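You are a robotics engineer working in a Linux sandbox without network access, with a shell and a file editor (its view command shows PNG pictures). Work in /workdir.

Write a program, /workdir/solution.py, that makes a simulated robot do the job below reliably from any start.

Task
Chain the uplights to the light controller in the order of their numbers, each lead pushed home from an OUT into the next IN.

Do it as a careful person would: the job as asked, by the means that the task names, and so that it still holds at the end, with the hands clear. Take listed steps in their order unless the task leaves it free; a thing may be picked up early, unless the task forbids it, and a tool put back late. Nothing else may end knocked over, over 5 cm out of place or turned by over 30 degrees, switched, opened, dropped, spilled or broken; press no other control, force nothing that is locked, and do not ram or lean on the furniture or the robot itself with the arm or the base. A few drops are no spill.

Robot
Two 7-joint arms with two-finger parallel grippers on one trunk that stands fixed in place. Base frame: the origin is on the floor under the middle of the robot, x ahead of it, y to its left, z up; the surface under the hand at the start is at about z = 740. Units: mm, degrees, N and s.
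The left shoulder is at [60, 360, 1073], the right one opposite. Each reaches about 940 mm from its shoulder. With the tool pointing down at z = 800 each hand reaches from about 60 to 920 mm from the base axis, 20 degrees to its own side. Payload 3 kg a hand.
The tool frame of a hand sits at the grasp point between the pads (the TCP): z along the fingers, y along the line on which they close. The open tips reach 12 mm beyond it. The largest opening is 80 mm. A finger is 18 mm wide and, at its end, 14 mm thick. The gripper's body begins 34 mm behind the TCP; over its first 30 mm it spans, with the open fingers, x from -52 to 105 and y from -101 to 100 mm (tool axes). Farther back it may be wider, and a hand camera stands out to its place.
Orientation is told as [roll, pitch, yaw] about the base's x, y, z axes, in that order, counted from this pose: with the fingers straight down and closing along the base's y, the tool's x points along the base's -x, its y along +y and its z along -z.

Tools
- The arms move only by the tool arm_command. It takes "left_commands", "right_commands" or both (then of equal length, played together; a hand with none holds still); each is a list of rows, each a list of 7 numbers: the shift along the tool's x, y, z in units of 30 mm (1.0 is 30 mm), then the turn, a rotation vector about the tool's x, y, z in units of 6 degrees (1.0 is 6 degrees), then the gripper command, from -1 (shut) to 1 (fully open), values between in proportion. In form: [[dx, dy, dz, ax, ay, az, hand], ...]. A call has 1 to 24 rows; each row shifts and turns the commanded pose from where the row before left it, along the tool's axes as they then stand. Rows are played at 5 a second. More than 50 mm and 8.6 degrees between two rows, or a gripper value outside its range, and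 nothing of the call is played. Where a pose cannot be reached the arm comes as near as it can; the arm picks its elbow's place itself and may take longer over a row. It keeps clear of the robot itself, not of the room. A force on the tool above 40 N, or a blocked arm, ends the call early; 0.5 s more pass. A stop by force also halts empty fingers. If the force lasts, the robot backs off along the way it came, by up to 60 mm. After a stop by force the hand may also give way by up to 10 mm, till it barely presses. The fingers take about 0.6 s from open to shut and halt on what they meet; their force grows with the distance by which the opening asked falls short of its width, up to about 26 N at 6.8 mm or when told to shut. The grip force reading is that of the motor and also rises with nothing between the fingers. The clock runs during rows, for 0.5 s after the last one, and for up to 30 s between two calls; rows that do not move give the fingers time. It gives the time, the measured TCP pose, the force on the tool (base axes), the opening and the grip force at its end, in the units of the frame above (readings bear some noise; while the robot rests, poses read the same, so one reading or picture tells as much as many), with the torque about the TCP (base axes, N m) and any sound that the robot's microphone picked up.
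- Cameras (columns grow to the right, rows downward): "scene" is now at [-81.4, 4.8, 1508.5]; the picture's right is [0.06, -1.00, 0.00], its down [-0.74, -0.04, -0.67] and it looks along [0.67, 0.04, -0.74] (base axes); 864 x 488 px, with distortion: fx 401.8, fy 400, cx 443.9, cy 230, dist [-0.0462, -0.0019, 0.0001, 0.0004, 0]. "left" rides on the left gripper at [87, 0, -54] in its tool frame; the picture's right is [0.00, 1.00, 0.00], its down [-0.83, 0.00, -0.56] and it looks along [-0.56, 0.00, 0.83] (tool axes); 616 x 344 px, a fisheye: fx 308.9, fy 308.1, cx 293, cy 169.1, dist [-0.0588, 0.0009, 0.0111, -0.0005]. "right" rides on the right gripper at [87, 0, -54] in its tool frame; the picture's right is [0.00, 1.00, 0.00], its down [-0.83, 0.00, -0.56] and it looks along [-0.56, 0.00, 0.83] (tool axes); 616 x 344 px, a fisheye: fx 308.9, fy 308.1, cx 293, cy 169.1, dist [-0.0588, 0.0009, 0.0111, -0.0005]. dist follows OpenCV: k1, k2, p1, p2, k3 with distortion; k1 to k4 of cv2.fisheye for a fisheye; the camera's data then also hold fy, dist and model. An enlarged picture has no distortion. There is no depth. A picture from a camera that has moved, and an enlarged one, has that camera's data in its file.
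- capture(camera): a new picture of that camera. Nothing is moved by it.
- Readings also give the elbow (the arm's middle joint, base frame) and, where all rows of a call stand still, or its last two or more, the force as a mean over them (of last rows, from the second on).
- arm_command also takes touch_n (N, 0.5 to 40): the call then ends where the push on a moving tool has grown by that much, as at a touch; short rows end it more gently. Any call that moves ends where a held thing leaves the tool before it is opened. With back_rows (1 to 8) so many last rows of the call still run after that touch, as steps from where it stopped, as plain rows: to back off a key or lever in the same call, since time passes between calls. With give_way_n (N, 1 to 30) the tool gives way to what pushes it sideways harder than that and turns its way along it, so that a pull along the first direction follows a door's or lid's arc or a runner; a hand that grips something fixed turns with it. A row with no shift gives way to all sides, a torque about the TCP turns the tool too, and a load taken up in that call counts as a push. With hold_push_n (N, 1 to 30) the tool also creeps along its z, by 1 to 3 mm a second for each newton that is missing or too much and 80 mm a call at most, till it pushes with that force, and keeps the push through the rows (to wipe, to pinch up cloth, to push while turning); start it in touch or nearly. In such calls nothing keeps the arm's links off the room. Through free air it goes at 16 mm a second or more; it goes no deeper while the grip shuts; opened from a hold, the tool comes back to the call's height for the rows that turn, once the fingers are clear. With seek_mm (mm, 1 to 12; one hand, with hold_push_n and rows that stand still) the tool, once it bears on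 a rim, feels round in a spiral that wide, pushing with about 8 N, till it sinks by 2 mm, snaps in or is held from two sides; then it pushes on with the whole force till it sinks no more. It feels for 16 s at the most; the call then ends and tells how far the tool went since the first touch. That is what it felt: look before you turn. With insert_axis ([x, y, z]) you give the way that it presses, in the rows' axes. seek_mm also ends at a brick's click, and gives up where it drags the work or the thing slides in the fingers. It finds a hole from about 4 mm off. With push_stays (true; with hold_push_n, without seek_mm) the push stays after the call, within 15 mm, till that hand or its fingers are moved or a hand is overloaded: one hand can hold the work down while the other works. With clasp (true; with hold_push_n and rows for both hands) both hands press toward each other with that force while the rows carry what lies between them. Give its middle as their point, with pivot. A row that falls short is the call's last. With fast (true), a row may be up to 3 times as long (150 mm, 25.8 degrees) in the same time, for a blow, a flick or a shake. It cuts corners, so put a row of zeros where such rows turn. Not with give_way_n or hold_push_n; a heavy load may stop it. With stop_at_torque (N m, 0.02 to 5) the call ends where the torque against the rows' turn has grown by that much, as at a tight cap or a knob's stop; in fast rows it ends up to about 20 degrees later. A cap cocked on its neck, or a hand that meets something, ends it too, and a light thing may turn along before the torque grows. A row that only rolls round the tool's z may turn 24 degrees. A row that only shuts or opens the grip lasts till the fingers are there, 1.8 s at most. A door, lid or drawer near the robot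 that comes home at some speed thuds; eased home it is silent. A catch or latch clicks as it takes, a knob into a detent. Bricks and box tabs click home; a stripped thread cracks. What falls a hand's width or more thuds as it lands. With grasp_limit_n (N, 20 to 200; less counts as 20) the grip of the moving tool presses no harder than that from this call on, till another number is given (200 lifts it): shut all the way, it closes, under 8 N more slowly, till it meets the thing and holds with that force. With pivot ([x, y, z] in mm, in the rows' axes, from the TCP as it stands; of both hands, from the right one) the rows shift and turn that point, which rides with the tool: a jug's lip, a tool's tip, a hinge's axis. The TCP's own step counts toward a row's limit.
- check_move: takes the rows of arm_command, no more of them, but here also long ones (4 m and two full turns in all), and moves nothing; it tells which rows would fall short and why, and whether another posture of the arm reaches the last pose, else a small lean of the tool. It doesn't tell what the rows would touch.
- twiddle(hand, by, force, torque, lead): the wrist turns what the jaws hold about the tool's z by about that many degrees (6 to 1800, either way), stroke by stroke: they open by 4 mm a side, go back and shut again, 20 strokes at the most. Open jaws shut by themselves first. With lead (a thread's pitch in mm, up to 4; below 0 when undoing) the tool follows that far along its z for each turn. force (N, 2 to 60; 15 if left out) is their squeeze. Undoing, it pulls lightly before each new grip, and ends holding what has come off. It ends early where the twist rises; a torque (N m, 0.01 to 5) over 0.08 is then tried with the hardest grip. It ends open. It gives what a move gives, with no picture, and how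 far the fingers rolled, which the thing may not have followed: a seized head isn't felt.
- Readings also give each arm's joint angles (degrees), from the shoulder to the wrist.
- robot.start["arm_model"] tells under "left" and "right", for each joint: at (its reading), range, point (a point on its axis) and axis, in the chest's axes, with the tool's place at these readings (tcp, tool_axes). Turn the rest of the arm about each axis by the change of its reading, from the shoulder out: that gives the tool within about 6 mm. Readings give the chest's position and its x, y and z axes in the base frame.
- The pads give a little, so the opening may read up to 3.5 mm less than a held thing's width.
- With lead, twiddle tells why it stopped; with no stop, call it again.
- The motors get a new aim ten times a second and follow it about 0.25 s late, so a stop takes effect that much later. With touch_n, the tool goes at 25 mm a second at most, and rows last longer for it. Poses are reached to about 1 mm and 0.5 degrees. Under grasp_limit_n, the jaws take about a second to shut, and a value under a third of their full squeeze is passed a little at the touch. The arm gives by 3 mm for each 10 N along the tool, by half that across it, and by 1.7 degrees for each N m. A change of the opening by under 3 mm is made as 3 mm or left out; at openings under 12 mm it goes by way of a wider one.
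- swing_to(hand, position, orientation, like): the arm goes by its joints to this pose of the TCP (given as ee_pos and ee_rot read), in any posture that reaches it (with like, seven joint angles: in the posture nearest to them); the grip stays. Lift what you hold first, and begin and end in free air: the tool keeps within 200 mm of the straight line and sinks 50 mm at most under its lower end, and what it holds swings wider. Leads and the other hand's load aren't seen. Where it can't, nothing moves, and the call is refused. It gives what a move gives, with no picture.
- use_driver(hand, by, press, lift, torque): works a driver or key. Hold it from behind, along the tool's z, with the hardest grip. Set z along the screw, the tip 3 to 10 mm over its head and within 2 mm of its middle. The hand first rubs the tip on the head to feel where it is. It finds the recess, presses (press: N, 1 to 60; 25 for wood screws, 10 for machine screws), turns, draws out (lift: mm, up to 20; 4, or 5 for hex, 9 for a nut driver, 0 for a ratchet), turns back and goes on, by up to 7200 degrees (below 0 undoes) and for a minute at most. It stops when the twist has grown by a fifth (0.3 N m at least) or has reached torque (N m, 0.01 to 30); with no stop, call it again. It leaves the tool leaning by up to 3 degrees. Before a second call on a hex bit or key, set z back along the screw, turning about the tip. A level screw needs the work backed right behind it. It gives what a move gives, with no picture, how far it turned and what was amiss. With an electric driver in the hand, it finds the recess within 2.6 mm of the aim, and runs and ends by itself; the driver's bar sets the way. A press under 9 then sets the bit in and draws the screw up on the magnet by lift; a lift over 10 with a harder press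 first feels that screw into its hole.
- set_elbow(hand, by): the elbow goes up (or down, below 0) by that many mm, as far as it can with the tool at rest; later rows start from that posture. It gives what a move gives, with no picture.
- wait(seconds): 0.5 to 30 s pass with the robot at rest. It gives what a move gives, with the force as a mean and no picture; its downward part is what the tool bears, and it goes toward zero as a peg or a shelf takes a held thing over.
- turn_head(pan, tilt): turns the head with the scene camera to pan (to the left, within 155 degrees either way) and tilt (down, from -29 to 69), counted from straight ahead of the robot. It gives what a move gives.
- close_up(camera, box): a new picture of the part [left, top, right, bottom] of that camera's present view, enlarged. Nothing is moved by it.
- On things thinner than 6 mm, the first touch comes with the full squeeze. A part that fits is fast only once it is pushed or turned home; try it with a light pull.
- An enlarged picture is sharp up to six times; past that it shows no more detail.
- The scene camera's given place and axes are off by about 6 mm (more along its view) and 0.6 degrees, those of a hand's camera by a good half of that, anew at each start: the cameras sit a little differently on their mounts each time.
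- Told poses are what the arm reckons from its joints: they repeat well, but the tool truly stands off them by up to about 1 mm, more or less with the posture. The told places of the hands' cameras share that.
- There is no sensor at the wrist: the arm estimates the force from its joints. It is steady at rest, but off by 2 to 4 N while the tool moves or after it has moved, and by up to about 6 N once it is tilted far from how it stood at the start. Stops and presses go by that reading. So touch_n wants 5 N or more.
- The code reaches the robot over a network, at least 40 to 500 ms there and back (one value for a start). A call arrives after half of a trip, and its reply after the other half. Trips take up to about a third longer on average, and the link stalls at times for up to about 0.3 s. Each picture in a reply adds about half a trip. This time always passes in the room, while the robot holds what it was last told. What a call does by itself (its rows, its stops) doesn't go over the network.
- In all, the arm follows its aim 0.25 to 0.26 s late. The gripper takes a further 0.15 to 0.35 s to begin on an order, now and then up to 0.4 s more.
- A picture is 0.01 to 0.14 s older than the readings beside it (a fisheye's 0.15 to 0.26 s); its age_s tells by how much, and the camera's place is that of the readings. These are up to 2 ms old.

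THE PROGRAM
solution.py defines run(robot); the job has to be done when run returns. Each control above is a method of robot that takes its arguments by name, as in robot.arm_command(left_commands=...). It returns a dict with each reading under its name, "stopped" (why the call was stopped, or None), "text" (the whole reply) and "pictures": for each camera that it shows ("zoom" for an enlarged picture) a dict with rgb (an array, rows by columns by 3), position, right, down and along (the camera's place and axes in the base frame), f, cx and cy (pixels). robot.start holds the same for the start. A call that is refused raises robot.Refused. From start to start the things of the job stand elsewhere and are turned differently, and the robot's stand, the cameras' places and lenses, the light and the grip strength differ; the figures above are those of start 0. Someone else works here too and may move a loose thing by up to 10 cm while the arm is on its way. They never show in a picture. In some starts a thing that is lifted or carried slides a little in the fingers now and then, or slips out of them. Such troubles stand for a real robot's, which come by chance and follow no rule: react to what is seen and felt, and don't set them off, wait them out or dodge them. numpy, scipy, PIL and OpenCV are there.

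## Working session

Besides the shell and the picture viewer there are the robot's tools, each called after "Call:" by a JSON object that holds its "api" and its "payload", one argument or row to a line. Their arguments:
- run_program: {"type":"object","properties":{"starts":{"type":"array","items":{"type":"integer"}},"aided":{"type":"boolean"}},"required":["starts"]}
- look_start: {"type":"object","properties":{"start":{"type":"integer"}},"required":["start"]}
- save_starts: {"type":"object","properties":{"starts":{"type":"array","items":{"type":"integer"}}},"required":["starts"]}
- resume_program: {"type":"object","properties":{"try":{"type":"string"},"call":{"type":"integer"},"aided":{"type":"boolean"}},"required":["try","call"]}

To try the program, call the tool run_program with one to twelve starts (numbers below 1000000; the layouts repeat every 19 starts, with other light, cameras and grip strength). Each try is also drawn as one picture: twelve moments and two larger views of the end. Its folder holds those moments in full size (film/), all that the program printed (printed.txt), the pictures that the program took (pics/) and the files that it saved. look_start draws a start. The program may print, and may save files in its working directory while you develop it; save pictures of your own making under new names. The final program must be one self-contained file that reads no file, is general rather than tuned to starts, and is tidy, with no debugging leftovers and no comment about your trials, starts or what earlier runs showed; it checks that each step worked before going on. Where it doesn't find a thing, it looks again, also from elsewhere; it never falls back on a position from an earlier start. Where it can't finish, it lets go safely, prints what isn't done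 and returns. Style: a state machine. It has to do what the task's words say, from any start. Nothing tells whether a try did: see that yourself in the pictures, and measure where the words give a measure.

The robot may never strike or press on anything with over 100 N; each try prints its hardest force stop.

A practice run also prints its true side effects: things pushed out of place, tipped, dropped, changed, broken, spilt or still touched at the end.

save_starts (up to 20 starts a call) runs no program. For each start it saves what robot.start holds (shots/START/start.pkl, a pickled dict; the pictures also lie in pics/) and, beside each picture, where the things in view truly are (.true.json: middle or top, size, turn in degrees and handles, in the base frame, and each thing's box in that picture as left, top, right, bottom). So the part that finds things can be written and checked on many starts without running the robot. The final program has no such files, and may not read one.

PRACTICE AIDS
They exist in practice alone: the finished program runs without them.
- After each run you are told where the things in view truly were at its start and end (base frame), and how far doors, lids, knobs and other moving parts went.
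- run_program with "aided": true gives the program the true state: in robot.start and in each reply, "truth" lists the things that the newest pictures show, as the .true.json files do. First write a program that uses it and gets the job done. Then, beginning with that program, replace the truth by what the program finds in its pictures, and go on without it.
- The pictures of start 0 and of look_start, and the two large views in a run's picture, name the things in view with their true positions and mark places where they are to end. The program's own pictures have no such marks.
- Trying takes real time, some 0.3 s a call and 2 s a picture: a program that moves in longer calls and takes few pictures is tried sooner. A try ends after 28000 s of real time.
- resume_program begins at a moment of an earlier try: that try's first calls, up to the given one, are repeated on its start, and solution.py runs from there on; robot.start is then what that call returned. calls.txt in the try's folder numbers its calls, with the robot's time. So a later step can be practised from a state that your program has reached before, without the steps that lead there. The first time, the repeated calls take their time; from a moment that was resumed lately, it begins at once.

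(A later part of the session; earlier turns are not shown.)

```bash
cd /workdir && cat src/p1_vision.py
```

```text
"""Chain the uplights to the light controller with the three leads.

Units are mm, degrees and N. The frame of a device has its origin on the table under the middle of
its front face, x into the device and z up. A plug is told by the front of its barrel and by the
direction of its pin.
"""
import contextlib
import functools
import itertools

import cv2
import numpy as np
from scipy.ndimage import gaussian_filter1d, map_coordinates, minimum_filter1d
from scipy.optimize import least_squares
from scipy.spatial.distance import cdist
from scipy.spatial.transform import Rotation

TABLE = 740.0
UP = np.array([0.0, 0.0, 1.0])
HANDS = ("left", "right")
SIDE = {"left": 1.0, "right": -1.0}

# The things of the job.
SOCKET_HEIGHT = 50.0
SIZE = {"uplight": (125.0, 125.0, 159.0), "controller": (140.0, 170.0, 90.0)}
PORTS = {"uplight": {"IN": 31.0, "OUT": -31.0}, "controller": {"OUT": -44.8}}
LABEL_HEIGHT, LABEL_RADIUS = 120.7, 22.6
PIN, BARREL, BOOT, CORD = 30.0, 32.0, 12.0, 430.0
BARREL_RADIUS, BOOT_RADIUS, CORD_RADIUS, ROUNDING = 7.3, 4.5, 2.5, 0.6
HUES = {"red": 0.0, "yellow": 48.0, "blue": 222.0}


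# ---------------------------------------------------------------- geometry

def turn(axis, degrees):
    return Rotation.from_rotvec(np.radians(degrees) * np.asarray(axis, float)).as_matrix()


def heading(yaw):
    return np.array([np.cos(np.radians(yaw)), np.sin(np.radians(yaw)), 0.0])


def yaw_of(vector):
    return float(np.degrees(np.arctan2(vector[1], vector[0])))


def wrap(degrees):
    return (degrees + 180.0) % 360.0 - 180.0


def unit(vector):
    return vector / np.linalg.norm(vector, axis=-1, keepdims=True)


def length(vector):
    return float(np.linalg.norm(vector))


def apart(points, others):
    """Seen from above: how far each point is from the nearest of the others."""
    return cdist(points[:, :2], np.reshape(others, (-1, 3))[:, :2]).min(axis=1, initial=999.0)


def corners(middle, half):
    return middle + np.array(list(itertools.product((-1.0, 1.0), repeat=3))) * half


# ---------------------------------------------------------------- pictures

def tint_of(rgb):
    """The colour cast of a picture's prevailing light grey."""
    pixels = rgb.reshape(-1, 3)[::7]
    high, low = pixels.max(axis=1), pixels.min(axis=1)
    grey = pixels[(high - low < 0.3 * high) & (high >= np.median(high))]
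    return np.float32(np.median(grey / grey.mean(axis=1, keepdims=True), axis=0) if len(grey) > 50 else np.ones(3))


class View:
    """A picture with its camera. frame holds the axes of what carried the camera."""

    def __init__(self, picture, frame, mount):
        self.picture, self.frame = picture, frame
        self.rgb = picture["rgb"].astype(np.float32)
        self.bright = cv2.GaussianBlur(self.rgb.mean(axis=2), (0, 0), 0.8)
        self.tint = tint_of(self.rgb)
        self.focal = np.array([picture["f"], picture.get("fy", picture["f"])])
        self.centre = np.array([picture["cx"], picture["cy"]])
        self.remount(mount)

    def remount(self, mount, shift=0.0):
        """Corrects the told camera by a shift and a turn in its carrier's axes."""
        axes = np.array([self.picture[key] for key in ("right", "down", "along")], float)
        self.eye = np.array(self.picture["position"], float) + self.frame @ mount[:3] + shift
        self.axes = axes @ turn(self.frame @ mount[3:], 1.0).T
        return self

    def project(self, points):
        local = (np.asarray(points, float) - self.eye) @ self.axes.T
        across = np.hypot(local[..., 0], local[..., 1]) + 1e-9
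        model, k = self.picture.get("model"), self.picture.get("dist")
        if model == "fisheye":
            t = np.arctan2(across, local[..., 2])
            radius = t * np.polyval([k[3], k[2], k[1], k[0], 1.0], t * t)
        else:
            radius = across / np.maximum(local[..., 2], 1e-3)
            if model == "radial":
                radius = radius * np.polyval([k[1], k[0], 1.0], np.minimum(radius, 1.6) ** 2)
        return local[..., :2] * (radius / across)[..., None] * self.focal + self.centre

    def shows(self, points, border=0.0):
        pixels, (height, width) = self.project(points), self.bright.shape
        return np.all((pixels >= border) & (pixels <= [width - 1 - border, height - 1 - border]), -1)

    def flat(self, points):
        """The colours at a grid of points, smoothed to the grid's pitch."""
        pixels = np.clip(self.project(points), -1e4, 1e4).astype(np.float32)
        row, column = pixels.shape[0] // 2, pixels.shape[1] // 2
        pitch = min(length(pixels[row, column + 1] - pixels[row, column]), 6.0)
        rgb = cv2.GaussianBlur(self.rgb, (0, 0), 0.4 * pitch) if pitch > 1.3 else self.rgb
        return cv2.remap(rgb, pixels[..., 0], pixels[..., 1], cv2.INTER_LINEAR,
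                         borderMode=cv2.BORDER_REPLICATE)


def level_grid(x_range, y_range, z, pitch):
    x, y = np.meshgrid(np.arange(*x_range, pitch), np.arange(*y_range, pitch), indexing="ij")
    return np.stack([x, y, np.full_like(x, z, dtype=float)], axis=-1)


def match(image, templates):
    """Normalised correlations with templates of one size, indexed by their middle; flat regions score nothing."""
    layers, size = cv2.split(image), templates[0].shape[1::-1]
    spread = np.maximum(sum(cv2.blur(layer * layer, size) - cv2.blur(layer, size) ** 2 for layer in layers), 0.0) + 30.0
    scores = []
    for template in templates:
        template = template - template.mean(axis=(0, 1))
        scores.append(sum(cv2.filter2D(layer, -1, part) for layer, part in zip(layers, cv2.split(template / length(template)))))
    return np.stack(scores) / np.sqrt(spread * size[0] * size[1])


def likeness(a, b):
    a, b = a - a.mean(), b - b.mean()
    return float((a * b).sum() / (length(a) * length(b) + 1e-6))


# ---------------------------------------------------------------- devices

class Device:
    def __init__(self, kind, origin, yaw, score=0.0):
        self.kind, self.origin, self.yaw, self.score = kind, np.array(origin, float), yaw, score
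        self.number = 0

    def __str__(self):
        return "uplight %d" % self.number if self.kind == "uplight" else "the controller"

    @property
    def inward(self):
        return heading(self.yaw)

    @property
    def middle(self):
        depth, _, height = SIZE[self.kind]
        return self.world([depth / 2, 0.0, height / 2])

    @property
    def case(self):
        """The corners of the case."""
        return self.middle + corners(0.0, np.array(SIZE[self.kind]) / 2) @ turn(UP, self.yaw).T

    def world(self, points):
        return np.asarray(points, float) @ turn(UP, self.yaw).T + self.origin

    def socket(self, port):
        return self.world([0.0, PORTS[self.kind][port], SOCKET_HEIGHT])

    def moved(self, change):
        other = Device(self.kind, self.origin + change[:3], self.yaw + change[3], self.score)
        other.number = self.number
        return other

    def distance(self, points):
        """Distance of points from the case, below 0 inside it."""
        beyond = np.abs((points - self.middle) @ turn(UP, self.yaw)) - np.array(SIZE[self.kind]) / 2
        return np.linalg.norm(np.maximum(beyond, 0.0), axis=-1) + np.minimum(beyond.max(axis=-1), 0.0)

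    def face(self, view, y_range, z_range, pitch):
        """The front face's brightness as one sees it from the front."""
        y, z = np.meshgrid(np.arange(*y_range, -pitch), np.arange(*z_range, -pitch))
        return view.flat(self.world(np.stack([0 * y, y, z], axis=-1))).max(axis=2), y, z


LEDS = [np.array([62.5, 0.0, 159.0]) + 30.9 * heading(angle) for angle in range(30, 360, 60)]
BUTTONS = [(np.array([56.0, 29.7 * (2 - i), 90.0]), (11.3, 11.9), colour) for i, colour in enumerate(
    [(170, 45, 40), (45, 130, 65), (40, 75, 165), (210, 210, 205), (205, 150, 30)])]
DISPLAY = (np.array([107.5, 32.3, 90.0]), (18.1, 40.8), (35, 33, 35))


def top_template(kind, yaw, pitch):
    """What the top of a device looks like from above, round its middle."""
    reach = pitch * round((54.0 if kind == "uplight" else 62.0) / pitch)
    span = (-reach, reach + pitch / 2)
    local = level_grid(span, span, 0.0, pitch) @ turn(UP, yaw) + [SIZE[kind][0] / 2, 0.0, 0.0]
    if kind == "uplight":
        image = np.where(np.hypot(local[..., 0] - 62.5, local[..., 1]) < 53.0, 135.0, 45.0)
        for led in LEDS:
            image[np.linalg.norm((local - led)[..., :2], axis=-1) < 12.4] = 195.0
    else:
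        image = np.full(local.shape, (128.0, 132.0, 143.0))
        for middle, half, colour in BUTTONS + [DISPLAY]:
            image[np.all(np.abs(local - middle)[..., :2] < half, axis=-1)] = colour
    return cv2.GaussianBlur(image.astype(np.float32), (0, 0), 0.8)


def face_score(view, uplight):
    """How much an uplight's front shows its rings and its label where they should be."""
    image, y, z = uplight.face(view, (56.0, -57.0), (148.0, 30.0), 2.0)
    radius = np.hypot(y, z - LABEL_HEIGHT)
    template = np.where(radius < 13.0, 0.5, radius < LABEL_RADIUS)
    for offset in PORTS["uplight"].values():
        template += np.abs(np.hypot(y - offset, z - SOCKET_HEIGHT) - 11.0) < 1.3
    return likeness(image, cv2.GaussianBlur(template, (0, 0), 1.0))


def find_devices(view, kind, x_range=(480.0, 1100.0), y_range=(-680.0, 680.0), count=3):
    """Devices of one kind whose top the view shows, best first."""
    pitch, (depth, _, height) = 2.5, SIZE[kind]
    grid = level_grid(x_range, y_range, TABLE + height, pitch)
    image = view.flat(grid)
    image = image.mean(axis=2) if kind == "uplight" else image
    yaws = np.arange(-30.0, 30.0, 7.5) if kind == "uplight" else np.arange(-50.0, 51.0, 5.0)
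    scores = match(image, [top_template(kind, yaw, pitch) for yaw in yaws])
    best = np.where(view.shows(grid, 5.0), scores.max(axis=0), -1.0)
    found = []
    for _ in range(count + 2):
        at = np.unravel_index(best.argmax(), best.shape)
        if best[at] < 0.45:
            break
        foot, yaw = grid[at] - height * UP, yaws[scores[:, at[0], at[1]].argmax()]
        turns = np.arange(-60.0, 61.0, 2.0) if kind == "uplight" else [yaw]
        choices = [Device(kind, foot - depth / 2 * heading(angle), float(angle)) for angle in turns]
        for choice in choices:
            choice.score = min(best[at], face_score(view, choice)) if kind == "uplight" else best[at] - 0.25
        found += [device for device in [max(choices, key=lambda choice: choice.score)] if device.score > 0.35]
        best[np.linalg.norm(grid - grid[at], axis=-1) < 90.0] = -1.0
    return sorted(found, key=lambda device: -device.score)[:count]


DIGITS = {
    1: [[(-8, 8), (1, 13), (1, -13)], [(-8, -12.5), (9, -12.5)]],
    2: [[(-7.5, 7), (-5, 11.5), (0, 13), (5, 11.5), (7.5, 7), (5, 1.5), (-5, -6.5), (-8, -12.5), (8.5, -12.5)]],
    3: [[(-7.5, 8), (-4, 12), (1, 13), (6, 11), (7, 6), (4, 1.5), (-2, 0.5), (5, -1), (8, -6),
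         (6, -11), (0, -13), (-5, -11.5), (-8, -7)]],
}


def digit_scores(view, device):
    """How much the label of an uplight looks like each number."""
    image, _, _ = device.face(view, (22.0, -22.5), (LABEL_HEIGHT + 24.0, LABEL_HEIGHT - 24.5), 1.0)
    scores = {}
    for number, strokes in DIGITS.items():
        drawn = np.full((4 * 35, 4 * 27), 255, np.uint8)
        lines = [np.int32([(54 + 4 * x, 70 - 4 * z) for x, z in stroke]) for stroke in strokes]
        cv2.polylines(drawn, lines, False, 0, 20)
        template = cv2.GaussianBlur(cv2.resize(drawn, (27, 35), interpolation=cv2.INTER_AREA), (0, 0), 1.0)
        scores[number] = float(cv2.matchTemplate(image, np.float32(template), cv2.TM_CCOEFF_NORMED).max())
    return scores


# ---------------------------------------------------------------- plugs on the table

def colourfulness(rgb, colour):
    """From 0 to 1: how surely each pixel has a lead's colour. The picture is white-balanced."""
    hue, saturation, value = cv2.split(cv2.cvtColor(np.float32(rgb), cv2.COLOR_RGB2HSV))
    chroma = saturation * value / (value + 12.0)
    near = np.clip((26.0 - np.abs(wrap(hue - HUES[colour]))) / 8.0, 0.0, 1.0)
    return near * np.clip((chroma - 0.15) / 0.35, 0.0, 1.0)


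class Plug:
    def __init__(self, colour, front, axis, score=0.0):
        self.colour, self.front, self.axis, self.score = colour, np.array(front, float), axis, score

    @property
    def yaw(self):
        return yaw_of(self.axis)

    @property
    def middle(self):
        return self.at(-BARREL / 2)

    @property
    def tail(self):
        return self.at(-BARREL - BOOT)

    @property
    def frame(self):
        across = unit(np.cross(UP, self.axis))
        return np.stack([self.axis, across, np.cross(self.axis, across)], axis=1)

    def at(self, along):
        return self.front + np.multiply.outer(along, self.axis)

    def moved(self, change):
        """Shifted along, across and up, then pitched and turned about the rear of its barrel."""
        axis = self.frame @ turn([0.0, -change[3], change[4]], 1.0)[:, 0]
        return Plug(self.colour, self.at(-BARREL) + self.frame @ change[:3] + BARREL * axis, axis, self.score)

    def distance(self, points):
        """Distance of points from the barrel and the boot."""
        along = np.clip((points - self.front) @ self.axis, BARREL_RADIUS - BARREL - BOOT, 0.0)
        return np.linalg.norm(points - self.at(along), axis=-1) - BARREL_RADIUS


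def barrel_filter(yaw, pitch):
    """Weights that answer to a barrel with bare table beside and before it."""
    span = (-pitch * round(30.0 / pitch), pitch * (round(30.0 / pitch) + 0.5))
    along, across, _ = np.abs(np.moveaxis(level_grid(span, span, 0.0, pitch) @ turn(UP, yaw), -1, 0))
    core = (along < 15.0) & (across < 6.5)
    flank = (along < 15.0) & (across > 10.0) & (across < 16.0)
    ends = (along > 20.0) & (along < 26.0) & (across < 8.0)
    return np.float32(core / core.sum() - 0.7 * flank / flank.sum() - 0.5 * ends / ends.sum())


class Ground:
    """A part of the table as one view shows it, laid flat at the height of a lying plug's axis."""

    def __init__(self, view, x_range, y_range, devices, pitch):
        self.eye, self.pitch = view.eye, pitch
        self.grid = level_grid(x_range, y_range, TABLE + BARREL_RADIUS, pitch)
        image, seen = view.flat(self.grid) / view.tint, np.uint8(view.shows(self.grid))
        for device in devices:
            cells = self.cells(self.lowered(device.case, TABLE + BARREL_RADIUS))
            cv2.fillConvexPoly(seen, cv2.convexHull(np.int32(np.clip(cells[:, ::-1], -1e4, 1e4))), 0)
        self.shade = image.max(axis=2) / np.median(image.max(axis=2))
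        self.colours = {colour: colourfulness(image, colour) * seen for colour in HUES}

    def cells(self, points):
        return (points - self.grid[0, 0])[:, :2] / self.pitch

    def lowered(self, points, height):
        """Where the lines of sight through the points reach a height."""
        return self.eye + (points - self.eye) * (self.eye[2] - height) / np.maximum(self.eye[2] - points[:, 2:], 10.0)

    def points(self):
        """Where on the table each lead's colour shows."""
        return {colour: self.lowered(self.grid[layer > 0.4], TABLE + CORD_RADIUS) for colour, layer in self.colours.items()}

    def raised(self, points, plugged):
        """The points of a cord at the height that it has where it hangs from these plugs."""
        for _ in range(2):
            height = np.interp(apart(points, [plug.tail for plug in plugged]), (40.0, 200.0, 300.0), (SOCKET_HEIGHT, 22.0, CORD_RADIUS))
            points = self.lowered(points, TABLE + height[:, None])
        return points

    def pieces(self, colour):
        """Into how many parts a colour falls."""
        areas = cv2.connectedComponentsWithStats(np.uint8(self.colours[colour] > 0.35))[2][1:, cv2.CC_STAT_AREA]
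        return int((areas * self.pitch ** 2 > 20.0).sum())

    def plugs(self, colour):
        """The plugs of one colour, best first."""
        layer, found = self.colours[colour], []
        thick = np.argwhere(cv2.blur(layer, (round(12.0 / self.pitch),) * 2) > 0.45)
        if len(thick) == 0:
            return found
        low, high = np.maximum(thick.min(axis=0) - round(32.0 / self.pitch), 0), thick.max(axis=0) + round(32.0 / self.pitch)
        grid, part = (array[low[0]:high[0], low[1]:high[1]] for array in (self.grid, layer))
        yaws = np.arange(0.0, 180.0, 7.5)
        scores = np.stack([cv2.filter2D(part, -1, barrel_filter(yaw, self.pitch)) for yaw in yaws])
        best = scores.max(axis=0)
        while best.max() > 0.5 and len(found) < 4:
            at = np.unravel_index(best.argmax(), best.shape)
            middle, axis = grid[at], heading(yaws[scores[:, at[0], at[1]].argmax()])

            def mean(image, stretch):
                return float(map_coordinates(image, self.cells(middle + np.outer(stretch, axis)).T, order=1, mode="nearest").mean())

            boot, cord = np.arange(20.0, 27.0), np.arange(31.0, 44.0)
            forward = mean(self.shade, boot) - mean(self.shade, -boot) + mean(layer, -cord) - mean(layer, cord)
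            axis = axis if forward > 0 else -axis
            found.append(Plug(colour, middle + BARREL / 2 * axis, axis, float(best[at])))
            along, across = np.abs((grid - middle) @ axis), np.abs((grid - middle) @ np.cross(UP, axis))
            best[(np.hypot(along, across) < 14.0) | (across + 0.2 * along < 11.0)] = -1.0
        return found
```

```bash
cd /workdir && cat src/p4_bench.py src/p5_grasp.py; cat dev/wrap.py; cat dev/ed.py dev/build.sh dev/sm.sh dev/lg.sh
```

```text
# ---------------------------------------------------------------- what is on the table
# A socket is told by its device's number (0 for the controller) and its port.

CHAIN = [((number, "OUT"), (number + 1, "IN")) for number in range(3)]
SOCKETS = [(number, port) for number in range(4) for port in PORTS["uplight" if number else "controller"]]


def numbered(view, devices):
    """The devices in the order of the chain, by the numbers on their labels."""
    uplights = [device for device in devices if device.kind == "uplight"]
    scores = [digit_scores(view, device) for device in uplights]
    ranked = sorted(((sum(score[number] for score, number in zip(scores, order)), order)
                     for order in itertools.permutations(DIGITS)), reverse=True)
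    if ranked[0][0] - ranked[1][0] < 0.1:
        raise Setback("the numbers on the uplights can't be read")
    for device, number in zip(uplights, ranked[0][1]):
        device.number = number
    return sorted(devices, key=lambda device: device.number)


def table_edge(view, devices):
    """A point of the table's front edge and the direction from it into the table."""
    middle = np.mean([device.origin for device in devices], axis=0)
    grid, choices = level_grid((-500.0, -120.0), (-300.0, 300.0), 0.0, 4.0), []
    for yaw in np.arange(-25.0, 26.0, 1.5):
        profile = np.median(view.flat(grid @ turn(UP, yaw).T + middle).max(axis=2), axis=1)
        rise = profile[2:] - profile[:-2]
        choices.append((rise.max(), yaw, grid[rise.argmax() + 1, 0, 0]))
    _, yaw, offset = max(choices)
    return middle + offset * heading(yaw), heading(yaw)


class Wall:
    """What stands beyond the table's right end."""

    def __init__(self, view, devices, edge):
        first = min(device.origin[1] for device in devices) - 130.0
        grid = level_grid((edge[0] + 30.0, edge[0] + 280.0), (first - 350.0, first), TABLE, 4.0)
        profile = np.median(view.flat(grid).max(axis=2), axis=0)
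        self.y = float(grid[0, (profile[2:] - profile[:-2]).argmax() + 1, 1])

    def distance(self, points):
        return points[..., 1] - self.y + 10.0


def plug_in(view, device, port):
    """The plug that sticks in a socket, if there is one."""
    local = level_grid((-90.0, 30.0), (-36.0, 36.1), 0.0, 1.0) + [0.0, PORTS[device.kind][port], SOCKET_HEIGHT]
    image = view.flat(device.world(local)) / view.tint
    rows = slice(90 - 44, 90 - 11)
    choices = []
    for colour in HUES:
        scores = cv2.filter2D(colourfulness(image, colour), -1, barrel_filter(0.0, 1.0))[rows, 32:41].max(axis=1)
        near_best = scores > scores.max() - 0.03
        choices.append((float(scores.max()), colour, float(local[rows, 0, 0][near_best].mean()) + BARREL / 2))
    score, colour, front = max(choices)
    if score < 0.45:
        return None
    rough = Plug(colour, device.socket(port) + (front - 4.0) * device.inward, device.inward, score)
    return fit_plug(view, rough, (4.0, 0.7, 0.7, 0.3, 0.3), (4.0, 2.0, 1.5))[0]


class Bench:
    """The devices, the plugs and the cords as the scene camera shows them."""

    def __init__(self, head, direction, area):
        self.look = functools.partial(head.look, direction)
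        wide = self.look(area)
        rough = [device for kind, count in (("controller", 1), ("uplight", 3))
                 for device in find_devices(wide, kind, count=count)]
        if len(rough) < 4:
            raise Setback("not all devices are in view")
        self.close = self.look(np.concatenate([corners(device.middle, 90.0) for device in rough]))
        located, shares = zip(*[locate_device(self.close, device, 8.0, True) for device in rough])
        if min(shares) < 0.5:
            raise Setback("not all devices can be made out")
        self.devices = numbered(self.close, located)
        self.edge, self.inward = table_edge(wide, self.devices)
        self.wall = Wall(wide, self.devices, self.edge)
        found = {(number, port): plug_in(self.close, self.devices[number], port) for number, port in SOCKETS}
        self.plugged = {socket: plug for socket, plug in found.items() if plug}
        origins = np.array([device.origin for device in self.devices])
        low, high = origins.min(axis=0) - [380.0, 350.0, 0.0], origins.max(axis=0) + [140.0, 350.0, 0.0]
        self.area = np.concatenate([corners((low + high) / 2, (high - low) / 2), origins + [140.0, 0.0, 180.0]])
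        self.ground = Ground(wide, (low[0], high[0]), (low[1], high[1]), self.devices, 2.0)
        self.cords, self.loose = self.ground.points(), {}
        for colour in HUES:
            on_table = [plug for plug in self.ground.plugs(colour) if self.margin(plug.middle) > 0.0]
            self.loose[colour] = on_table[:max(2 - len(self.anchored(colour)), 0)]

    @property
    def obstacles(self):
        return self.devices + list(self.plugged.values()) + [self.wall]

    def anchored(self, colour):
        return [plug for plug in self.plugged.values() if plug.colour == colour]

    def margin(self, points):
        """How far points lie from the table's front edge."""
        return (points - self.edge) @ self.inward

    def seat(self, socket):
        """A plug as it would sit in the socket."""
        device = self.devices[socket[0]]
        return Plug(None, device.socket(socket[1]), device.inward)

    def gap(self, socket):
        """By how much the plug in a socket stands out."""
        seat = self.seat(socket)
        return float((seat.front - self.plugged[socket].front) @ seat.axis)

    def behind(self, points):
        """The ground between these points and the devices."""
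        return (points[:, None] + np.outer(np.arange(0.0, 280.0, 20.0), self.inward)).reshape(-1, 3)

    def lies_under(self, colour, other):
        """Whether a lead's cord passes under that of another, which then parts it in the picture."""
        plugs = [plug.middle for plug in self.loose[colour] + self.loose[other]]
        lower, upper = (cord[apart(cord, plugs) > 24.0] for cord in (self.cords[colour], self.cords[other]))
        gaps = apart(lower, upper)
        if gaps.min(initial=99.0) > 10.0:
            return False
        crossing = lower[gaps.argmin()]
        ground = Ground(self.look(corners(crossing, 50.0)), *[(at - 28.0, at + 28.0) for at in crossing[:2]], [], 0.8)
        return ground.pieces(colour) > ground.pieces(other)


# ---------------------------------------------------------------- where to take a plug and where to lay it

SLACK_TETHER, TETHER = 310.0, 370.0
FOOTPRINT = np.array([15.0, -25.0, -50.0])


class Grasp:
    """A way to take a plug: the hand's pose, its opening, and the thickness between the fingers."""

    def __init__(self, plug, point, yaw, tilt, thickness, cost):
        height = np.interp(abs(tilt), (0.0, TILT), (13.3, GRIP_HEIGHT))
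        axes = hand_axes(yaw, tilt)
        ahead = axes[:, 2] * (height - BARREL_RADIUS) / -axes[2, 2]
        self.pose = at_height((point - ahead, axes), TABLE + height)
        self.point, self.yaw, self.tilt, self.thickness, self.cost = point, yaw, tilt, thickness, cost
        self.plug, self.opening = plug, thickness + 11.0

    @property
    def hold(self):
        """How the plug will sit in the hand. Jaws that come askew turn it as they shut."""
        skew = wrap(2.0 * (self.yaw - self.plug.yaw)) / 2.0 if self.thickness > 2 * CORD_RADIUS else 0.0
        front = self.point + turn(UP, skew) @ (self.plug.front - self.point)
        return Hold(Plug(self.plug.colour, front, heading(self.plug.yaw + skew)), self.pose)

    def pose_at(self, spot):
        """The hand's pose that lays the plug at another spot."""
        hold = self.hold
        axes = turn(UP, spot.yaw - hold.plug(self.pose).yaw) @ self.pose[1]
        return at_height((spot.front - axes @ hold.front, axes), self.pose[0][2] + 0.5)

    def shedding(self, clutter, longest):
        """Poses that draw the plug back and up, nose down, from under a cord that lies across it."""
        tip = self.plug.at(PIN)
        ahead, reach = heading(yaw_of(tip - self.point)), length(tip - self.point)
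        along, across, _ = ((clutter - self.point) @ turn(UP, yaw_of(ahead))).T
        crossing = along[(along > 0.0) & (along < reach + 8.0) & (np.abs(across) < 11.0)]
        if len(crossing) < 4:
            return []
        slide, poses = min(reach - crossing.min() + 25.0, max(longest - 20.0, 10.0)), []
        for back, rise, dip in ((8.0, 3.0, 0.0), (slide, 14.0, 12.0), (slide + 20.0, 50.0, 28.0)):
            nod = turn(np.cross(UP, ahead), min(dip, self.tilt + 15.0))
            poses.append((self.point + nod @ (self.pose[0] - self.point) - back * ahead + rise * UP, nod @ self.pose[1]))
        return poses

    def gap(self, points):
        """The distance from the way on which the fingers come down to the nearest of these points."""
        along, across, up = ((points - self.point) @ turn(UP, self.yaw)).T
        behind = 0.16 * self.tilt
        along = along + behind + np.maximum(up, 0.0) * np.tan(np.radians(self.tilt))
        beyond = np.maximum(np.abs(along) - 10.0 - behind, 0.0), np.maximum(np.abs(across) - self.opening / 2 - 14.0, 0.0)
        return float(np.hypot(*beyond).min(initial=99.0))


def proper_grasps(plug):
    """The grasps with which a plug can be pushed home."""
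    grasps = [Grasp(plug, plug.at(GRIP_POINT), plug.yaw + skew, TILT, 2 * BARREL_RADIUS, abs(skew) / 10.0)
              for skew in (0.0, -10.0, 10.0, -20.0, 20.0)]
    for grasp in grasps:
        grasp.opening += 3.0 * grasp.cost
    return grasps


def cord_from(plug, points):
    """The first part of a plug's cord, traced through the points of its colour."""
    path, direction = [plug.tail], plug.axis * [-1.0, -1.0, 0.0]
    for _ in range(16):
        offsets = (points - path[-1]) * [1.0, 1.0, 0.0]
        distance = np.linalg.norm(offsets, axis=1) + 1e-6
        near = (distance > 6.0) & (distance < 16.0) & (offsets @ direction > 0.8 * distance)
        if near.sum() < 4:
            break
        direction = unit(offsets[near].mean(axis=0))
        path.append(path[-1] + 8.0 * direction)


def shifting_grasps(plug, cord):
    """The grasps that will do to lay a plug elsewhere: on its barrel, its pin or its cord."""
    places = [(plug.at(along), plug.yaw, thickness, cost) for along, thickness, cost in (
        (-22.0, 2 * BARREL_RADIUS, 0.0), (-10.0, 2 * BARREL_RADIUS, 0.5), (16.0, 6.4, 3.0))]
    places += [(cord[i], yaw_of(cord[i - 1] - cord[i + 1]), 2 * CORD_RADIUS, 3.0 + 0.3 * i) for i in range(1, len(cord) - 1)]
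    return [Grasp(plug, point, wrap(yaw + flip), tilt, thickness, cost + flip / 360.0)
            for point, yaw, thickness, cost in places for flip in (0.0, 180.0) for tilt in (0.0, TILT)]


def clutter_round(plug, cord, ground, bench):
    """The coloured points on a ground that belong neither to this plug nor to the traced part of its cord."""
    points = ground.points()
    own = points[plug.colour]
    points[plug.colour] = own[(plug.distance(own) > 7.0) & (apart(own, cord) > 9.0)]
    return np.concatenate([ground.raised(part, bench.anchored(colour)) for colour, part in points.items()])


def best_grasp(grasps, arm, obstacles, clutter, failed):
    """The cheapest grasp that the arm reaches and that has room, if there is one. Poses that failed are left out."""
    for grasp in sorted(grasps, key=lambda grasp: grasp.cost - 0.3 * min(grasp.gap(clutter), 4.0)):
        if (arm.reaches(grasp.pose) and grasp.gap(clutter) > 0.5 and not any(alike(grasp.pose, pose, 4.0, 5.0) for pose in failed)
                and clearance(grasp.pose, grasp.opening, obstacles) > 5.0):
            return grasp
    return None


def free_spot(bench, plug, anchors, zone, misfit):
    """A plug as it would lie best: near its place, on bare table, off a zone, within its cord's reach of the anchors.

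    The first anchor is the lead's other plug. misfit tells what else speaks against a spot."""
    fronts = level_grid((-300.0, 301.0), (-330.0, 331.0), TABLE + BARREL_RADIUS, 15.0).reshape(-1, 3) + plug.front * [1.0, 1.0, 0.0]
    axis = unit(np.mean([device.inward for device in bench.devices], axis=0))
    cords = {colour: bench.ground.raised(points[::3], bench.anchored(colour)) for colour, points in bench.cords.items()}
    cords[plug.colour] = cords[plug.colour][apart(cords[plug.colour], anchors[0]) < 110.0]
    costs = np.linalg.norm(fronts - plug.front, axis=1) / 100.0 + np.maximum(120.0 - bench.margin(fronts), 0.0) / 10.0
    others = [other.middle for plugs in bench.loose.values() for other in plugs if length(other.middle - plug.middle) > 20.0]
    for points, room, stretch in ((np.concatenate(list(cords.values())), 50.0, FOOTPRINT), (zone, 60.0, FOOTPRINT), (others, 50.0, (-90.0, -130.0))):
        costs += np.maximum(room - np.min([apart(fronts + along * axis, points) for along in stretch], axis=0), 0.0) ** 2 / 200.0
    costs += np.maximum(70.0 - np.min([thing.distance(fronts) for thing in bench.obstacles], axis=0), 0.0) / 10.0
    for anchor in anchors:
        costs += np.maximum(apart(fronts - (BARREL + BOOT) * axis, anchor) - SLACK_TETHER, 0.0) ** 2 / 400.0
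    least, best = 60.0, None
    for index in np.argsort(costs):
        if costs[index] >= least:
            break
        spot = Plug(plug.colour, fronts[index], axis)
        cost = costs[index] + misfit(spot)
        if cost < least:
            least, best = cost, spot
    if best is None:
        raise Setback("there is no room for the %s plug" % plug.colour)
    return best


# ======== dev wrapper (logging only) ========
import pickle, time, traceback, builtins
_log = open('log.txt', 'w'); _n = [0]; _calls = [0]; _truth = {}; _job = [None]; _quiet = [0]
def L(*a):
    _log.write(' '.join(np.array2string(x, precision=1, suppress_small=True, floatmode='fixed') if isinstance(x, np.ndarray) else '%.2f' % x if isinstance(x, (float, np.floating)) else str(x) for x in a) + '\n'); _log.flush()
def print(*a):
    L('PRINT', *a); builtins.print(*a)
def _near(name, p):
    c = [a for a in _truth.get('now', []) if a['name'] == name]
    if not c: return None
    return min(c, key=lambda a: np.linalg.norm(np.array(a['centre']) - p))
def _tdev(d):
    a = _near('uplight' if d.kind == 'uplight' else 'light controller', d.middle)
    if a is None or length((np.array(a['centre']) - d.middle)[:2]) > 60: return ''
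    return 'err %s yaw %.1f' % (np.round((d.middle - a['centre'])[:2], 1), wrap(d.yaw - a['yaw'] - 90))
def _tplug(p):
    a = _near(p.colour + ' plug', p.at(-7))
    if a is None: return ''
    return 'err %s yaw %.1f tilt %s' % (np.round((p.at(-7) - a['centre']) @ p.frame, 1), wrap(p.yaw - a['yaw'] - 90), a.get('tilt'))
class _Robot:
    def __init__(s, r): s.r, s.start, s.Refused = r, r.start, r.Refused; _truth['now'] = r.start.get('truth', [])
    def __getattr__(s, name):
        def call(**kw):
            _calls[0] += 1
            try: rep = getattr(s.r, name)(**kw)
            except s.Refused as e: L('   ! refused', name, e); raise
            if rep.get('truth'): _truth['now'] = rep['truth']
            if rep.get('stopped') or rep.get('heard'): L('   !', name, '#%d' % _calls[0], rep.get('stopped'), rep.get('heard'))
            return rep
        return call
_vi = View.__init__
def _view(s, picture, frame, mount):
    _vi(s, picture, frame, mount)
    if _job[0] and not any(picture is a.first_picture for a in _job[0].arms):
        _n[0] += 1; s.n = _n[0]
        pickle.dump(dict(picture=picture, frame=frame, mount=mount, truth=_truth.get('now')), open('v%d.pkl' % _n[0], 'wb'))
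        cv2.imwrite('v%d.jpg' % _n[0], picture['rgb'][:, :, ::-1]); L('   view', _n[0])
View.__init__ = _view
def _wrap(name, tell):
    f = globals()[name]
    def g(*a, **k):
        r = f(*a, **k)
        if not _quiet[0]: L('  ', name, *tell(r, *a))
        return r
    globals()[name] = g
_wrap('locate_device', lambda r, v, d, *a: (r[0].kind, r[0].origin, r[0].yaw, 'share', r[1], 'moved', r[0].origin - d.origin, r[0].yaw - d.yaw, 'score', d.score, _tdev(r[0])))
_wrap('calibrate_hand', lambda r, *a: (np.round(r[0], 2).tolist(), r[1].origin, r[1].yaw, r[2], _tdev(r[1])))
_wrap('calibrate_head', lambda r, *a: (np.round(r[0], 2).tolist(), r[1]))
_wrap('fit_plug', lambda r, v, p, *a: (r[0].front, r[0].yaw, 'share', r[1], 'moved', (r[0].front - p.front) @ p.frame, 'pitch', float(np.degrees(np.arcsin(r[0].axis[2]))), 'dyaw', r[0].yaw - p.yaw, _tplug(r[0]), '| prior', _tplug(p)))
_wrap('roll_and_twist', lambda r, h, s, o: (*r, 'clear', min(clearance(h.pose(s.front, s.yaw, r[0] + t), 14.4, o) for t in (-r[1], r[1]))))
_wrap('best_grasp', lambda r, g, a, o, c, f: (r.point, r.yaw, r.tilt, r.thickness, 'cost', r.cost, 'gap', r.gap(c), 'clear', clearance(r.pose, r.opening, o)) if r else (None, [(a.reaches(x.pose), round(x.gap(c)), round(clearance(x.pose, x.opening, o))) for x in g[:5]]))
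_wrap('free_spot', lambda r, *a: (r.front, r.yaw))
_bi = Bench.__init__
def _bench(s, *a):
    _quiet[0] = 1
    try: _bi(s, *a)
    finally: _quiet[0] = 0
    L('   devices', *['%d:%s %.1f (%s)' % (d.number, np.round(d.origin[:2]).astype(int).tolist(), d.yaw, _tdev(d)) for d in s.devices])
    L('   edge', s.edge, 'wall', s.wall.y, 'plugged', [(k, p.colour, round(p.score, 2), round(s.gap(k), 1)) for k, p in s.plugged.items()])
    for c in s.loose:
        for p in s.loose[c]: L('   loose', c, p.front, p.yaw, p.score, _tplug(p))
Bench.__init__ = _bench
_tr = Arm.trace
def _trace(s, poses, **o):
    r = _tr(s, poses, **o); j = _job[0]; e = j.errand
    if j.state in ('push', 'enter') and e.unloaded is not None and e.hold and e.depth > -8:
        seat = e.seat; p = e.hold.plug(s.pose)
        L('     #%d d' % _calls[0], e.depth, 'off', ((p.at(GRIP_POINT) - seat.front) @ seat.frame)[1:], 'F', (e.unloaded - s.read('ft_force')) @ seat.frame, *(('op', s.opening) if abs(s.opening - 13.8) > .25 else ()), _tplug(p), '|', _tdev(e.device))
    return r
Arm.trace = _trace
_bp = Linkage.best_postures
def _post(s, path, present):
    t = time.process_time(); r = _bp(s, path, present); L('   posture', 'L' if s.shoulder[1] > 0 else 'R', r[0], len(r[1]), 'cpu', time.process_time() - t); return r
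Linkage.best_postures = _post
_sw = Arm.swing
def _swing(s, pose, angles):
    t = s.line.reading['clock']; _sw(s, pose, angles); L('   swing', s.name, pose[0], 'J', s.angles.round().astype(int).tolist(), 'off', [int(np.abs(s.angles - a).max()) for a in angles], 'dt', s.line.reading['clock'] - t)
Arm.swing = _swing
_cg = Errand.choose_grasp
def _choose(s, *a):
    _cg(s, *a); L('   shifting', s.shifting, 'lifting', len(s.lifting), 'place', s.place[0])
Errand.choose_grasp = _choose
_lu = Bench.lies_under
def _under(s, a, b):
    r = _lu(s, a, b); L('   under', r) if r else 0; return r
Bench.lies_under = _under
_pe = Plan.errand
def _errand(s):
    e = _pe(s); L('   errand', e.plug.colour, e.plug.front[:2], e.plug.yaw, e.socket, 'aside' if e.shifting else '', [[int(apart(p.at(FOOTPRINT), s.zones[i]).min()) for p in s.loose(i)] for i in range(3)]); return e
Plan.errand = _errand
def _state(name):
    f = getattr(Job, name)
    def g(s):
        _job[0] = s; s.state = name; e = s.errand
        L('==', name, '#%d' % _calls[0], 't', float(s.line.reading['clock']), *((e.arm.name, e.socket, e.plug.colour, 'J', e.arm.angles.round().astype(int).tolist(), 'op', e.arm.opening) if e and e.arm else ()))
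        if name == 'survey': pickle.dump(dict(mounts=[a.mount for a in s.arms], head=s.head.mount, snapped=s.snapped, pushed=s.pushed), open('state%d.pkl' % _calls[0], 'wb'))
        return f(s)
    g.__name__ = name; setattr(Job, name, g)
for _name in [k for k in ('survey calibrate plan inspect take lay_down aim enter push take_again let_go recover report withdraw pull_out relocate put_back fetch').split() if hasattr(Job, k)]: _state(_name)
def run(robot):
    t = time.time()
    try: Job(_Robot(robot)).run()
    except Exception: L(traceback.format_exc()); raise
    L('real', time.time() - t)
def sub(path, old, new, count=1):
    s=open('/workdir/src/'+path).read(); assert s.count(old)>=1, (path, old[:60]); open('/workdir/src/'+path,'w').write(s.replace(old,new,count))
def between(path, a, b, new):
    s=open('/workdir/src/'+path).read(); i=s.index(a); j=s.index(b,i) if b else len(s); open('/workdir/src/'+path,'w').write(s[:i]+new+s[j:])
#!/bin/sh
cd /workdir; if [ "$1" = final ]; then cat src/p*.py > solution.py; else cat src/p*.py dev/wrap.py $1 > solution.py; fi; python3 -m py_compile solution.py && wc -l solution.py
#!/bin/sh
# sm.sh RUN : one line per errand and trouble
awk '/^   view/{v=$2} /^   errand/{printf "\n[v%s] %s", v, $0} /under True/{printf " UNDER"} /^== (inspect|take_again)/{printf " | %s t%d", $6, $5} /best_grasp None/{printf " NOGRASP"} /shifting True/{printf " SHIFT"} /lifting 4/{printf " SHED"} /snap/{printf " snap"} /pop|thud/{printf " SOUND(%s)", $NF} /limit at 40/{printf " F40"} /^PRINT/{printf "\n   %s", substr($0,7,110)} /refused/{printf " REFUSED"} /^real|Error/{printf "\n%s", $0} END{print ""}' /workdir/runs/$1/log.txt | sed 's/  */ /g; s/errand //' | head -${2:-40}
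#!/bin/sh
# lg.sh DIR from to : compact log
grep -v '^   view\|^   loose\|^   edge.*plugged \[\]' /workdir/runs/$1/log.txt | sed 's/tilt 90//g; s/| prior.*//; s/ cpu .*//; s/ score [0-9.]*//; s/the force on the tool changed by as much as was asked.*/touch/; s/  */ /g' | cut -c1-190 | sed -n "${2:-1},${3:-9999}p"
```

```bash
cd /workdir && cat src/p2_fit.py
```

```text
# ---------------------------------------------------------------- fitting models to edges
# Edges are an array of (point, tangent, direction of the brighter side).

def circle_edges(middle, u, v, radius, outward, count=28):
    angles = np.linspace(0.0, 2 * np.pi, count, endpoint=False)
    radial = np.outer(np.cos(angles), u) + np.outer(np.sin(angles), v)
    return np.stack([middle + radius * radial, np.cross(np.cross(u, v), radial), outward * radial], axis=1)


def line_edges(start, end, brighter, count=7):
    points = np.linspace(start, end, count)
    return np.stack(np.broadcast_arrays(points, unit(points[-1] - points[0]), brighter), axis=1)


def rectangle_edges(middle, half):
    x, y = np.eye(3)[:2] * np.array(half)[:, None]
    return np.concatenate([line_edges(middle + a - 0.7 * b, middle + a + 0.7 * b, unit(a))
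                           for a, b in ((x, y), (-x, y), (y, x), (-y, x))])


def own_edges(kind):
    """The edges on the front and on the top of a device, in its own frame."""
    x, y, z = np.eye(3)
    sockets = [np.array([0.0, offset, SOCKET_HEIGHT]) for offset in PORTS[kind].values()]
    if kind == "controller":
        return (circle_edges(sockets[0], y, z, 11.9, 1.0, 56),
                np.concatenate([rectangle_edges(middle, half) for middle, half, _ in BUTTONS + [DISPLAY]]))
    rings = [circle_edges(socket, y, z, *ring) for socket in sockets for ring in ((12.1, -1.0), (10.0, 1.0))]
    return (np.concatenate(rings + [circle_edges(LABEL_HEIGHT * z, y, z, LABEL_RADIUS, -1.0)]),
            np.concatenate([circle_edges(led, x, y, 12.4, -1.0, 20) for led in LEDS]))


OWN_EDGES = {kind: own_edges(kind) for kind in SIZE}


def placed(edges, origin, frame):
    edges = edges @ frame.T
    edges[:, 0] += origin
    return edges


def device_edges(device, with_top):
    front, top = OWN_EDGES[device.kind]
    return placed(np.concatenate([front, top]) if with_top else front, device.origin, turn(UP, device.yaw))


def sample(image, pixels):
    return map_coordinates(image, [pixels[..., 1], pixels[..., 0]], order=1, mode="nearest")


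def find_edges(view, image, edges, reach, contrast):
    """Where, within reach of each edge, the image steps up: the pixels, their normals, which are sure."""
    points = edges[:, 0]
    pixels = view.project(points)
    normals = unit((view.project(points + 0.1 * edges[:, 1]) - pixels)[:, ::-1] * [1.0, -1.0] + 1e-12)
    normals *= np.sign(((view.project(points + 0.1 * edges[:, 2]) - pixels) * normals).sum(axis=1))[:, None]
    span = np.maximum(reach * view.focal[0] / np.linalg.norm(points - view.eye, axis=1), 2.5)
    offsets = span[:, None] * np.linspace(-1.0, 1.0, 41)
    slope = gaussian_filter1d(sample(image, pixels[:, None] + offsets[..., None] * normals[:, None]), 1.5, order=1)
    steepest = slope.argmax(axis=1)
    each, inner = np.arange(len(points)), np.clip(steepest, 1, 39)
    before, peak, after = (slope[each, inner + i] for i in (-1, 0, 1))
    between = np.clip(0.5 * (before - after) / (before - 2 * peak + after - 1e-9), -1.0, 1.0)
    pixels = pixels + (offsets[each, inner] + between * span / 20.0)[:, None] * normals
    step = sample(image, pixels + 2.0 * normals) - sample(image, pixels - 2.0 * normals)
    return pixels, normals, (steepest == inner) & (step > contrast) & view.shows(points, 4.0)


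def fit_edges(model, slack, reaches, contrast, tolerance=1.0):
    """The change that lays a model on its pictures, and which edges then agree with them.

    model(change) gives a (view, image, edges) for each picture; slack is how far each entry of the
    change is expected to go; tolerance is in pixels."""
    change = np.zeros(len(slack))
    for reach in reaches:
        pixels, normals, sure = map(np.concatenate, zip(*[find_edges(*part, reach, contrast) for part in model(change)]))

        def misses(trial):
            drawn = np.concatenate([view.project(edges[:, 0]) for view, _, edges in model(trial)])
            return ((drawn - pixels) * normals).sum(axis=1) / tolerance

        def cost(trial):
            miss = misses(trial)[sure]
            return np.concatenate([np.sign(miss) * np.sqrt(np.log1p(miss * miss)), trial / slack])

        change = least_squares(cost, change, x_scale=slack, max_nfev=12).x
    return change, sure & (np.abs(misses(change)) < 1.5)


def locate_device(view, device, reach, from_above):
    """The device as it lies best on the edges near its supposed place, and the share that agree.

    A view from the front tells little about its turn, which is then kept nearly as it is."""
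    shifts = level_grid((-reach, reach + 0.1), (-reach, reach + 0.1), 0.0, 1.0).reshape(-1, 1, 3)
    best = (-np.inf, device)
    for yaw in (0.0, -4.0, 4.0) if from_above else (0.0,):
        edges = device_edges(device.moved([0.0, 0.0, 0.0, yaw]), from_above)[::2]
        bright, dark = (sample(view.bright, view.project(shifts + edges[:, 0] + side * edges[:, 2])) for side in (1, -1))
        scores = np.clip(bright - dark, -10.0, 40.0).mean(axis=1)
        if scores.max() > best[0]:
            best = (scores.max(), device.moved([*shifts[scores.argmax(), 0], yaw]))
    rough, slack = best[1], np.array([3.0, 3.0, 0.2, 3.0] if from_above else [3.0, 3.0, 1.0, 0.15])
    change, agree = fit_edges(lambda change: [(view, view.bright, device_edges(rough.moved(change), from_above))],
                              slack, (2.5, 1.5, 1.0), 12.0)
    return rough.moved(change), float(agree.mean())


def calibrate_hand(views, device):
    """A hand camera's error on its mount, the pose of the device that it saw, and the share that agree."""
    def model(change):
        edges = device_edges(device.moved(change[6:10]), True)
        return [(view.remount(change[:6], shift), view.bright, edges)
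                for view, shift in zip(views, change[10:].reshape(-1, 3))]

    slack = np.array([3.0] * 3 + [0.35] * 3 + [5.0, 5.0, 0.3, 3.0] + [0.4] * 3 * len(views))
    change, agree = fit_edges(model, slack, (5.0, 3.0, 1.5, 1.0), 12.0)
    return change[:6], device.moved(change[6:10]), float(agree.mean())


def calibrate_head(view, seen, measured):
    """The scene camera's error, from devices as its view had them and as the hands measured them."""
    slack = np.array([6.0, 6.0, 12.0, 0.6, 0.6, 0.6])
    pixels = view.project(np.concatenate([device_edges(device, True)[::8, 0] for device in seen]))
    edges = np.concatenate([device_edges(device, True) for device in measured])
    points = np.concatenate([device_edges(device, True)[::8, 0] for device in measured])
    rough = least_squares(lambda mount: np.append(view.remount(mount).project(points) - pixels, mount / slack),
                          np.zeros(6), x_scale=slack).x
    change, agree = fit_edges(lambda change: [(view.remount(rough + change), view.bright, edges)],
                              slack / 2, (3.0, 1.5), 12.0, 0.6)
    return rough + change, float(agree.mean())


def barrel_edges(plug, eye):
    """The outline of a plug's barrel and of the foot of its boot, seen from eye, in the plug's frame."""
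    x, y, z = np.eye(3)
    eye = (eye - plug.front) @ plug.frame
    middle, parts = -BARREL / 2 * x, []
    for cap in (x, -x):
        rim = circle_edges(middle + (BARREL / 2 - ROUNDING) * cap, y, z, BARREL_RADIUS - ROUNDING, 1.0, 48)
        sight = unit(eye - rim[:, 0])
        on_side, on_cap = (sight * rim[:, 2]).sum(axis=1, keepdims=True), sight @ cap[:, None]
        outward = unit(np.abs(on_cap) * rim[:, 2] + np.abs(on_side) * cap)
        rim[:, 0], rim[:, 2] = rim[:, 0] + ROUNDING * outward, -outward
        parts.append(rim[(on_side * np.sign(on_cap))[:, 0] < 0.0])
    toward = unit(eye * [0.0, 1.0, 1.0])
    if abs(unit(eye - middle)[0]) < 0.9:
        parts += [line_edges(BARREL_RADIUS * side - 2.0 * x, BARREL_RADIUS * side - (BARREL - 2.0) * x, -side, 16)
                  for side in (np.cross(toward, x), np.cross(x, toward))]
    else:
        foot = circle_edges(-BARREL * x, y, z, BOOT_RADIUS, 1.0, 36)
        parts.append(foot[foot[:, 2] @ toward > -0.2])
    return np.concatenate(parts)


def fit_plug(view, plug, slack, reaches, between_fingers=False):
    """The plug as it lies best on its barrel's outline, and the share of the outline that agrees.

    slack holds the shifts along, across and up, then pitch and yaw."""
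    hue = np.cos(np.radians(HUES[plug.colour] - np.array([0.0, 120.0, 240.0])))
    image = np.maximum(cv2.GaussianBlur(view.rgb, (0, 0), 1.0) / view.tint @ hue, 0.0)
    edges = barrel_edges(plug, view.eye)
    if between_fingers:
        edges = edges[np.abs(edges[:, 0, 1]) < BARREL_RADIUS - 1.2]

    def model(change):
        moved = plug.moved(change)
        return [(view, image, placed(edges, moved.front, moved.frame))]

    change, agree = fit_edges(model, np.array(slack), reaches, 12.0, 1.5)
    return plug.moved(change), float(agree.mean())
```

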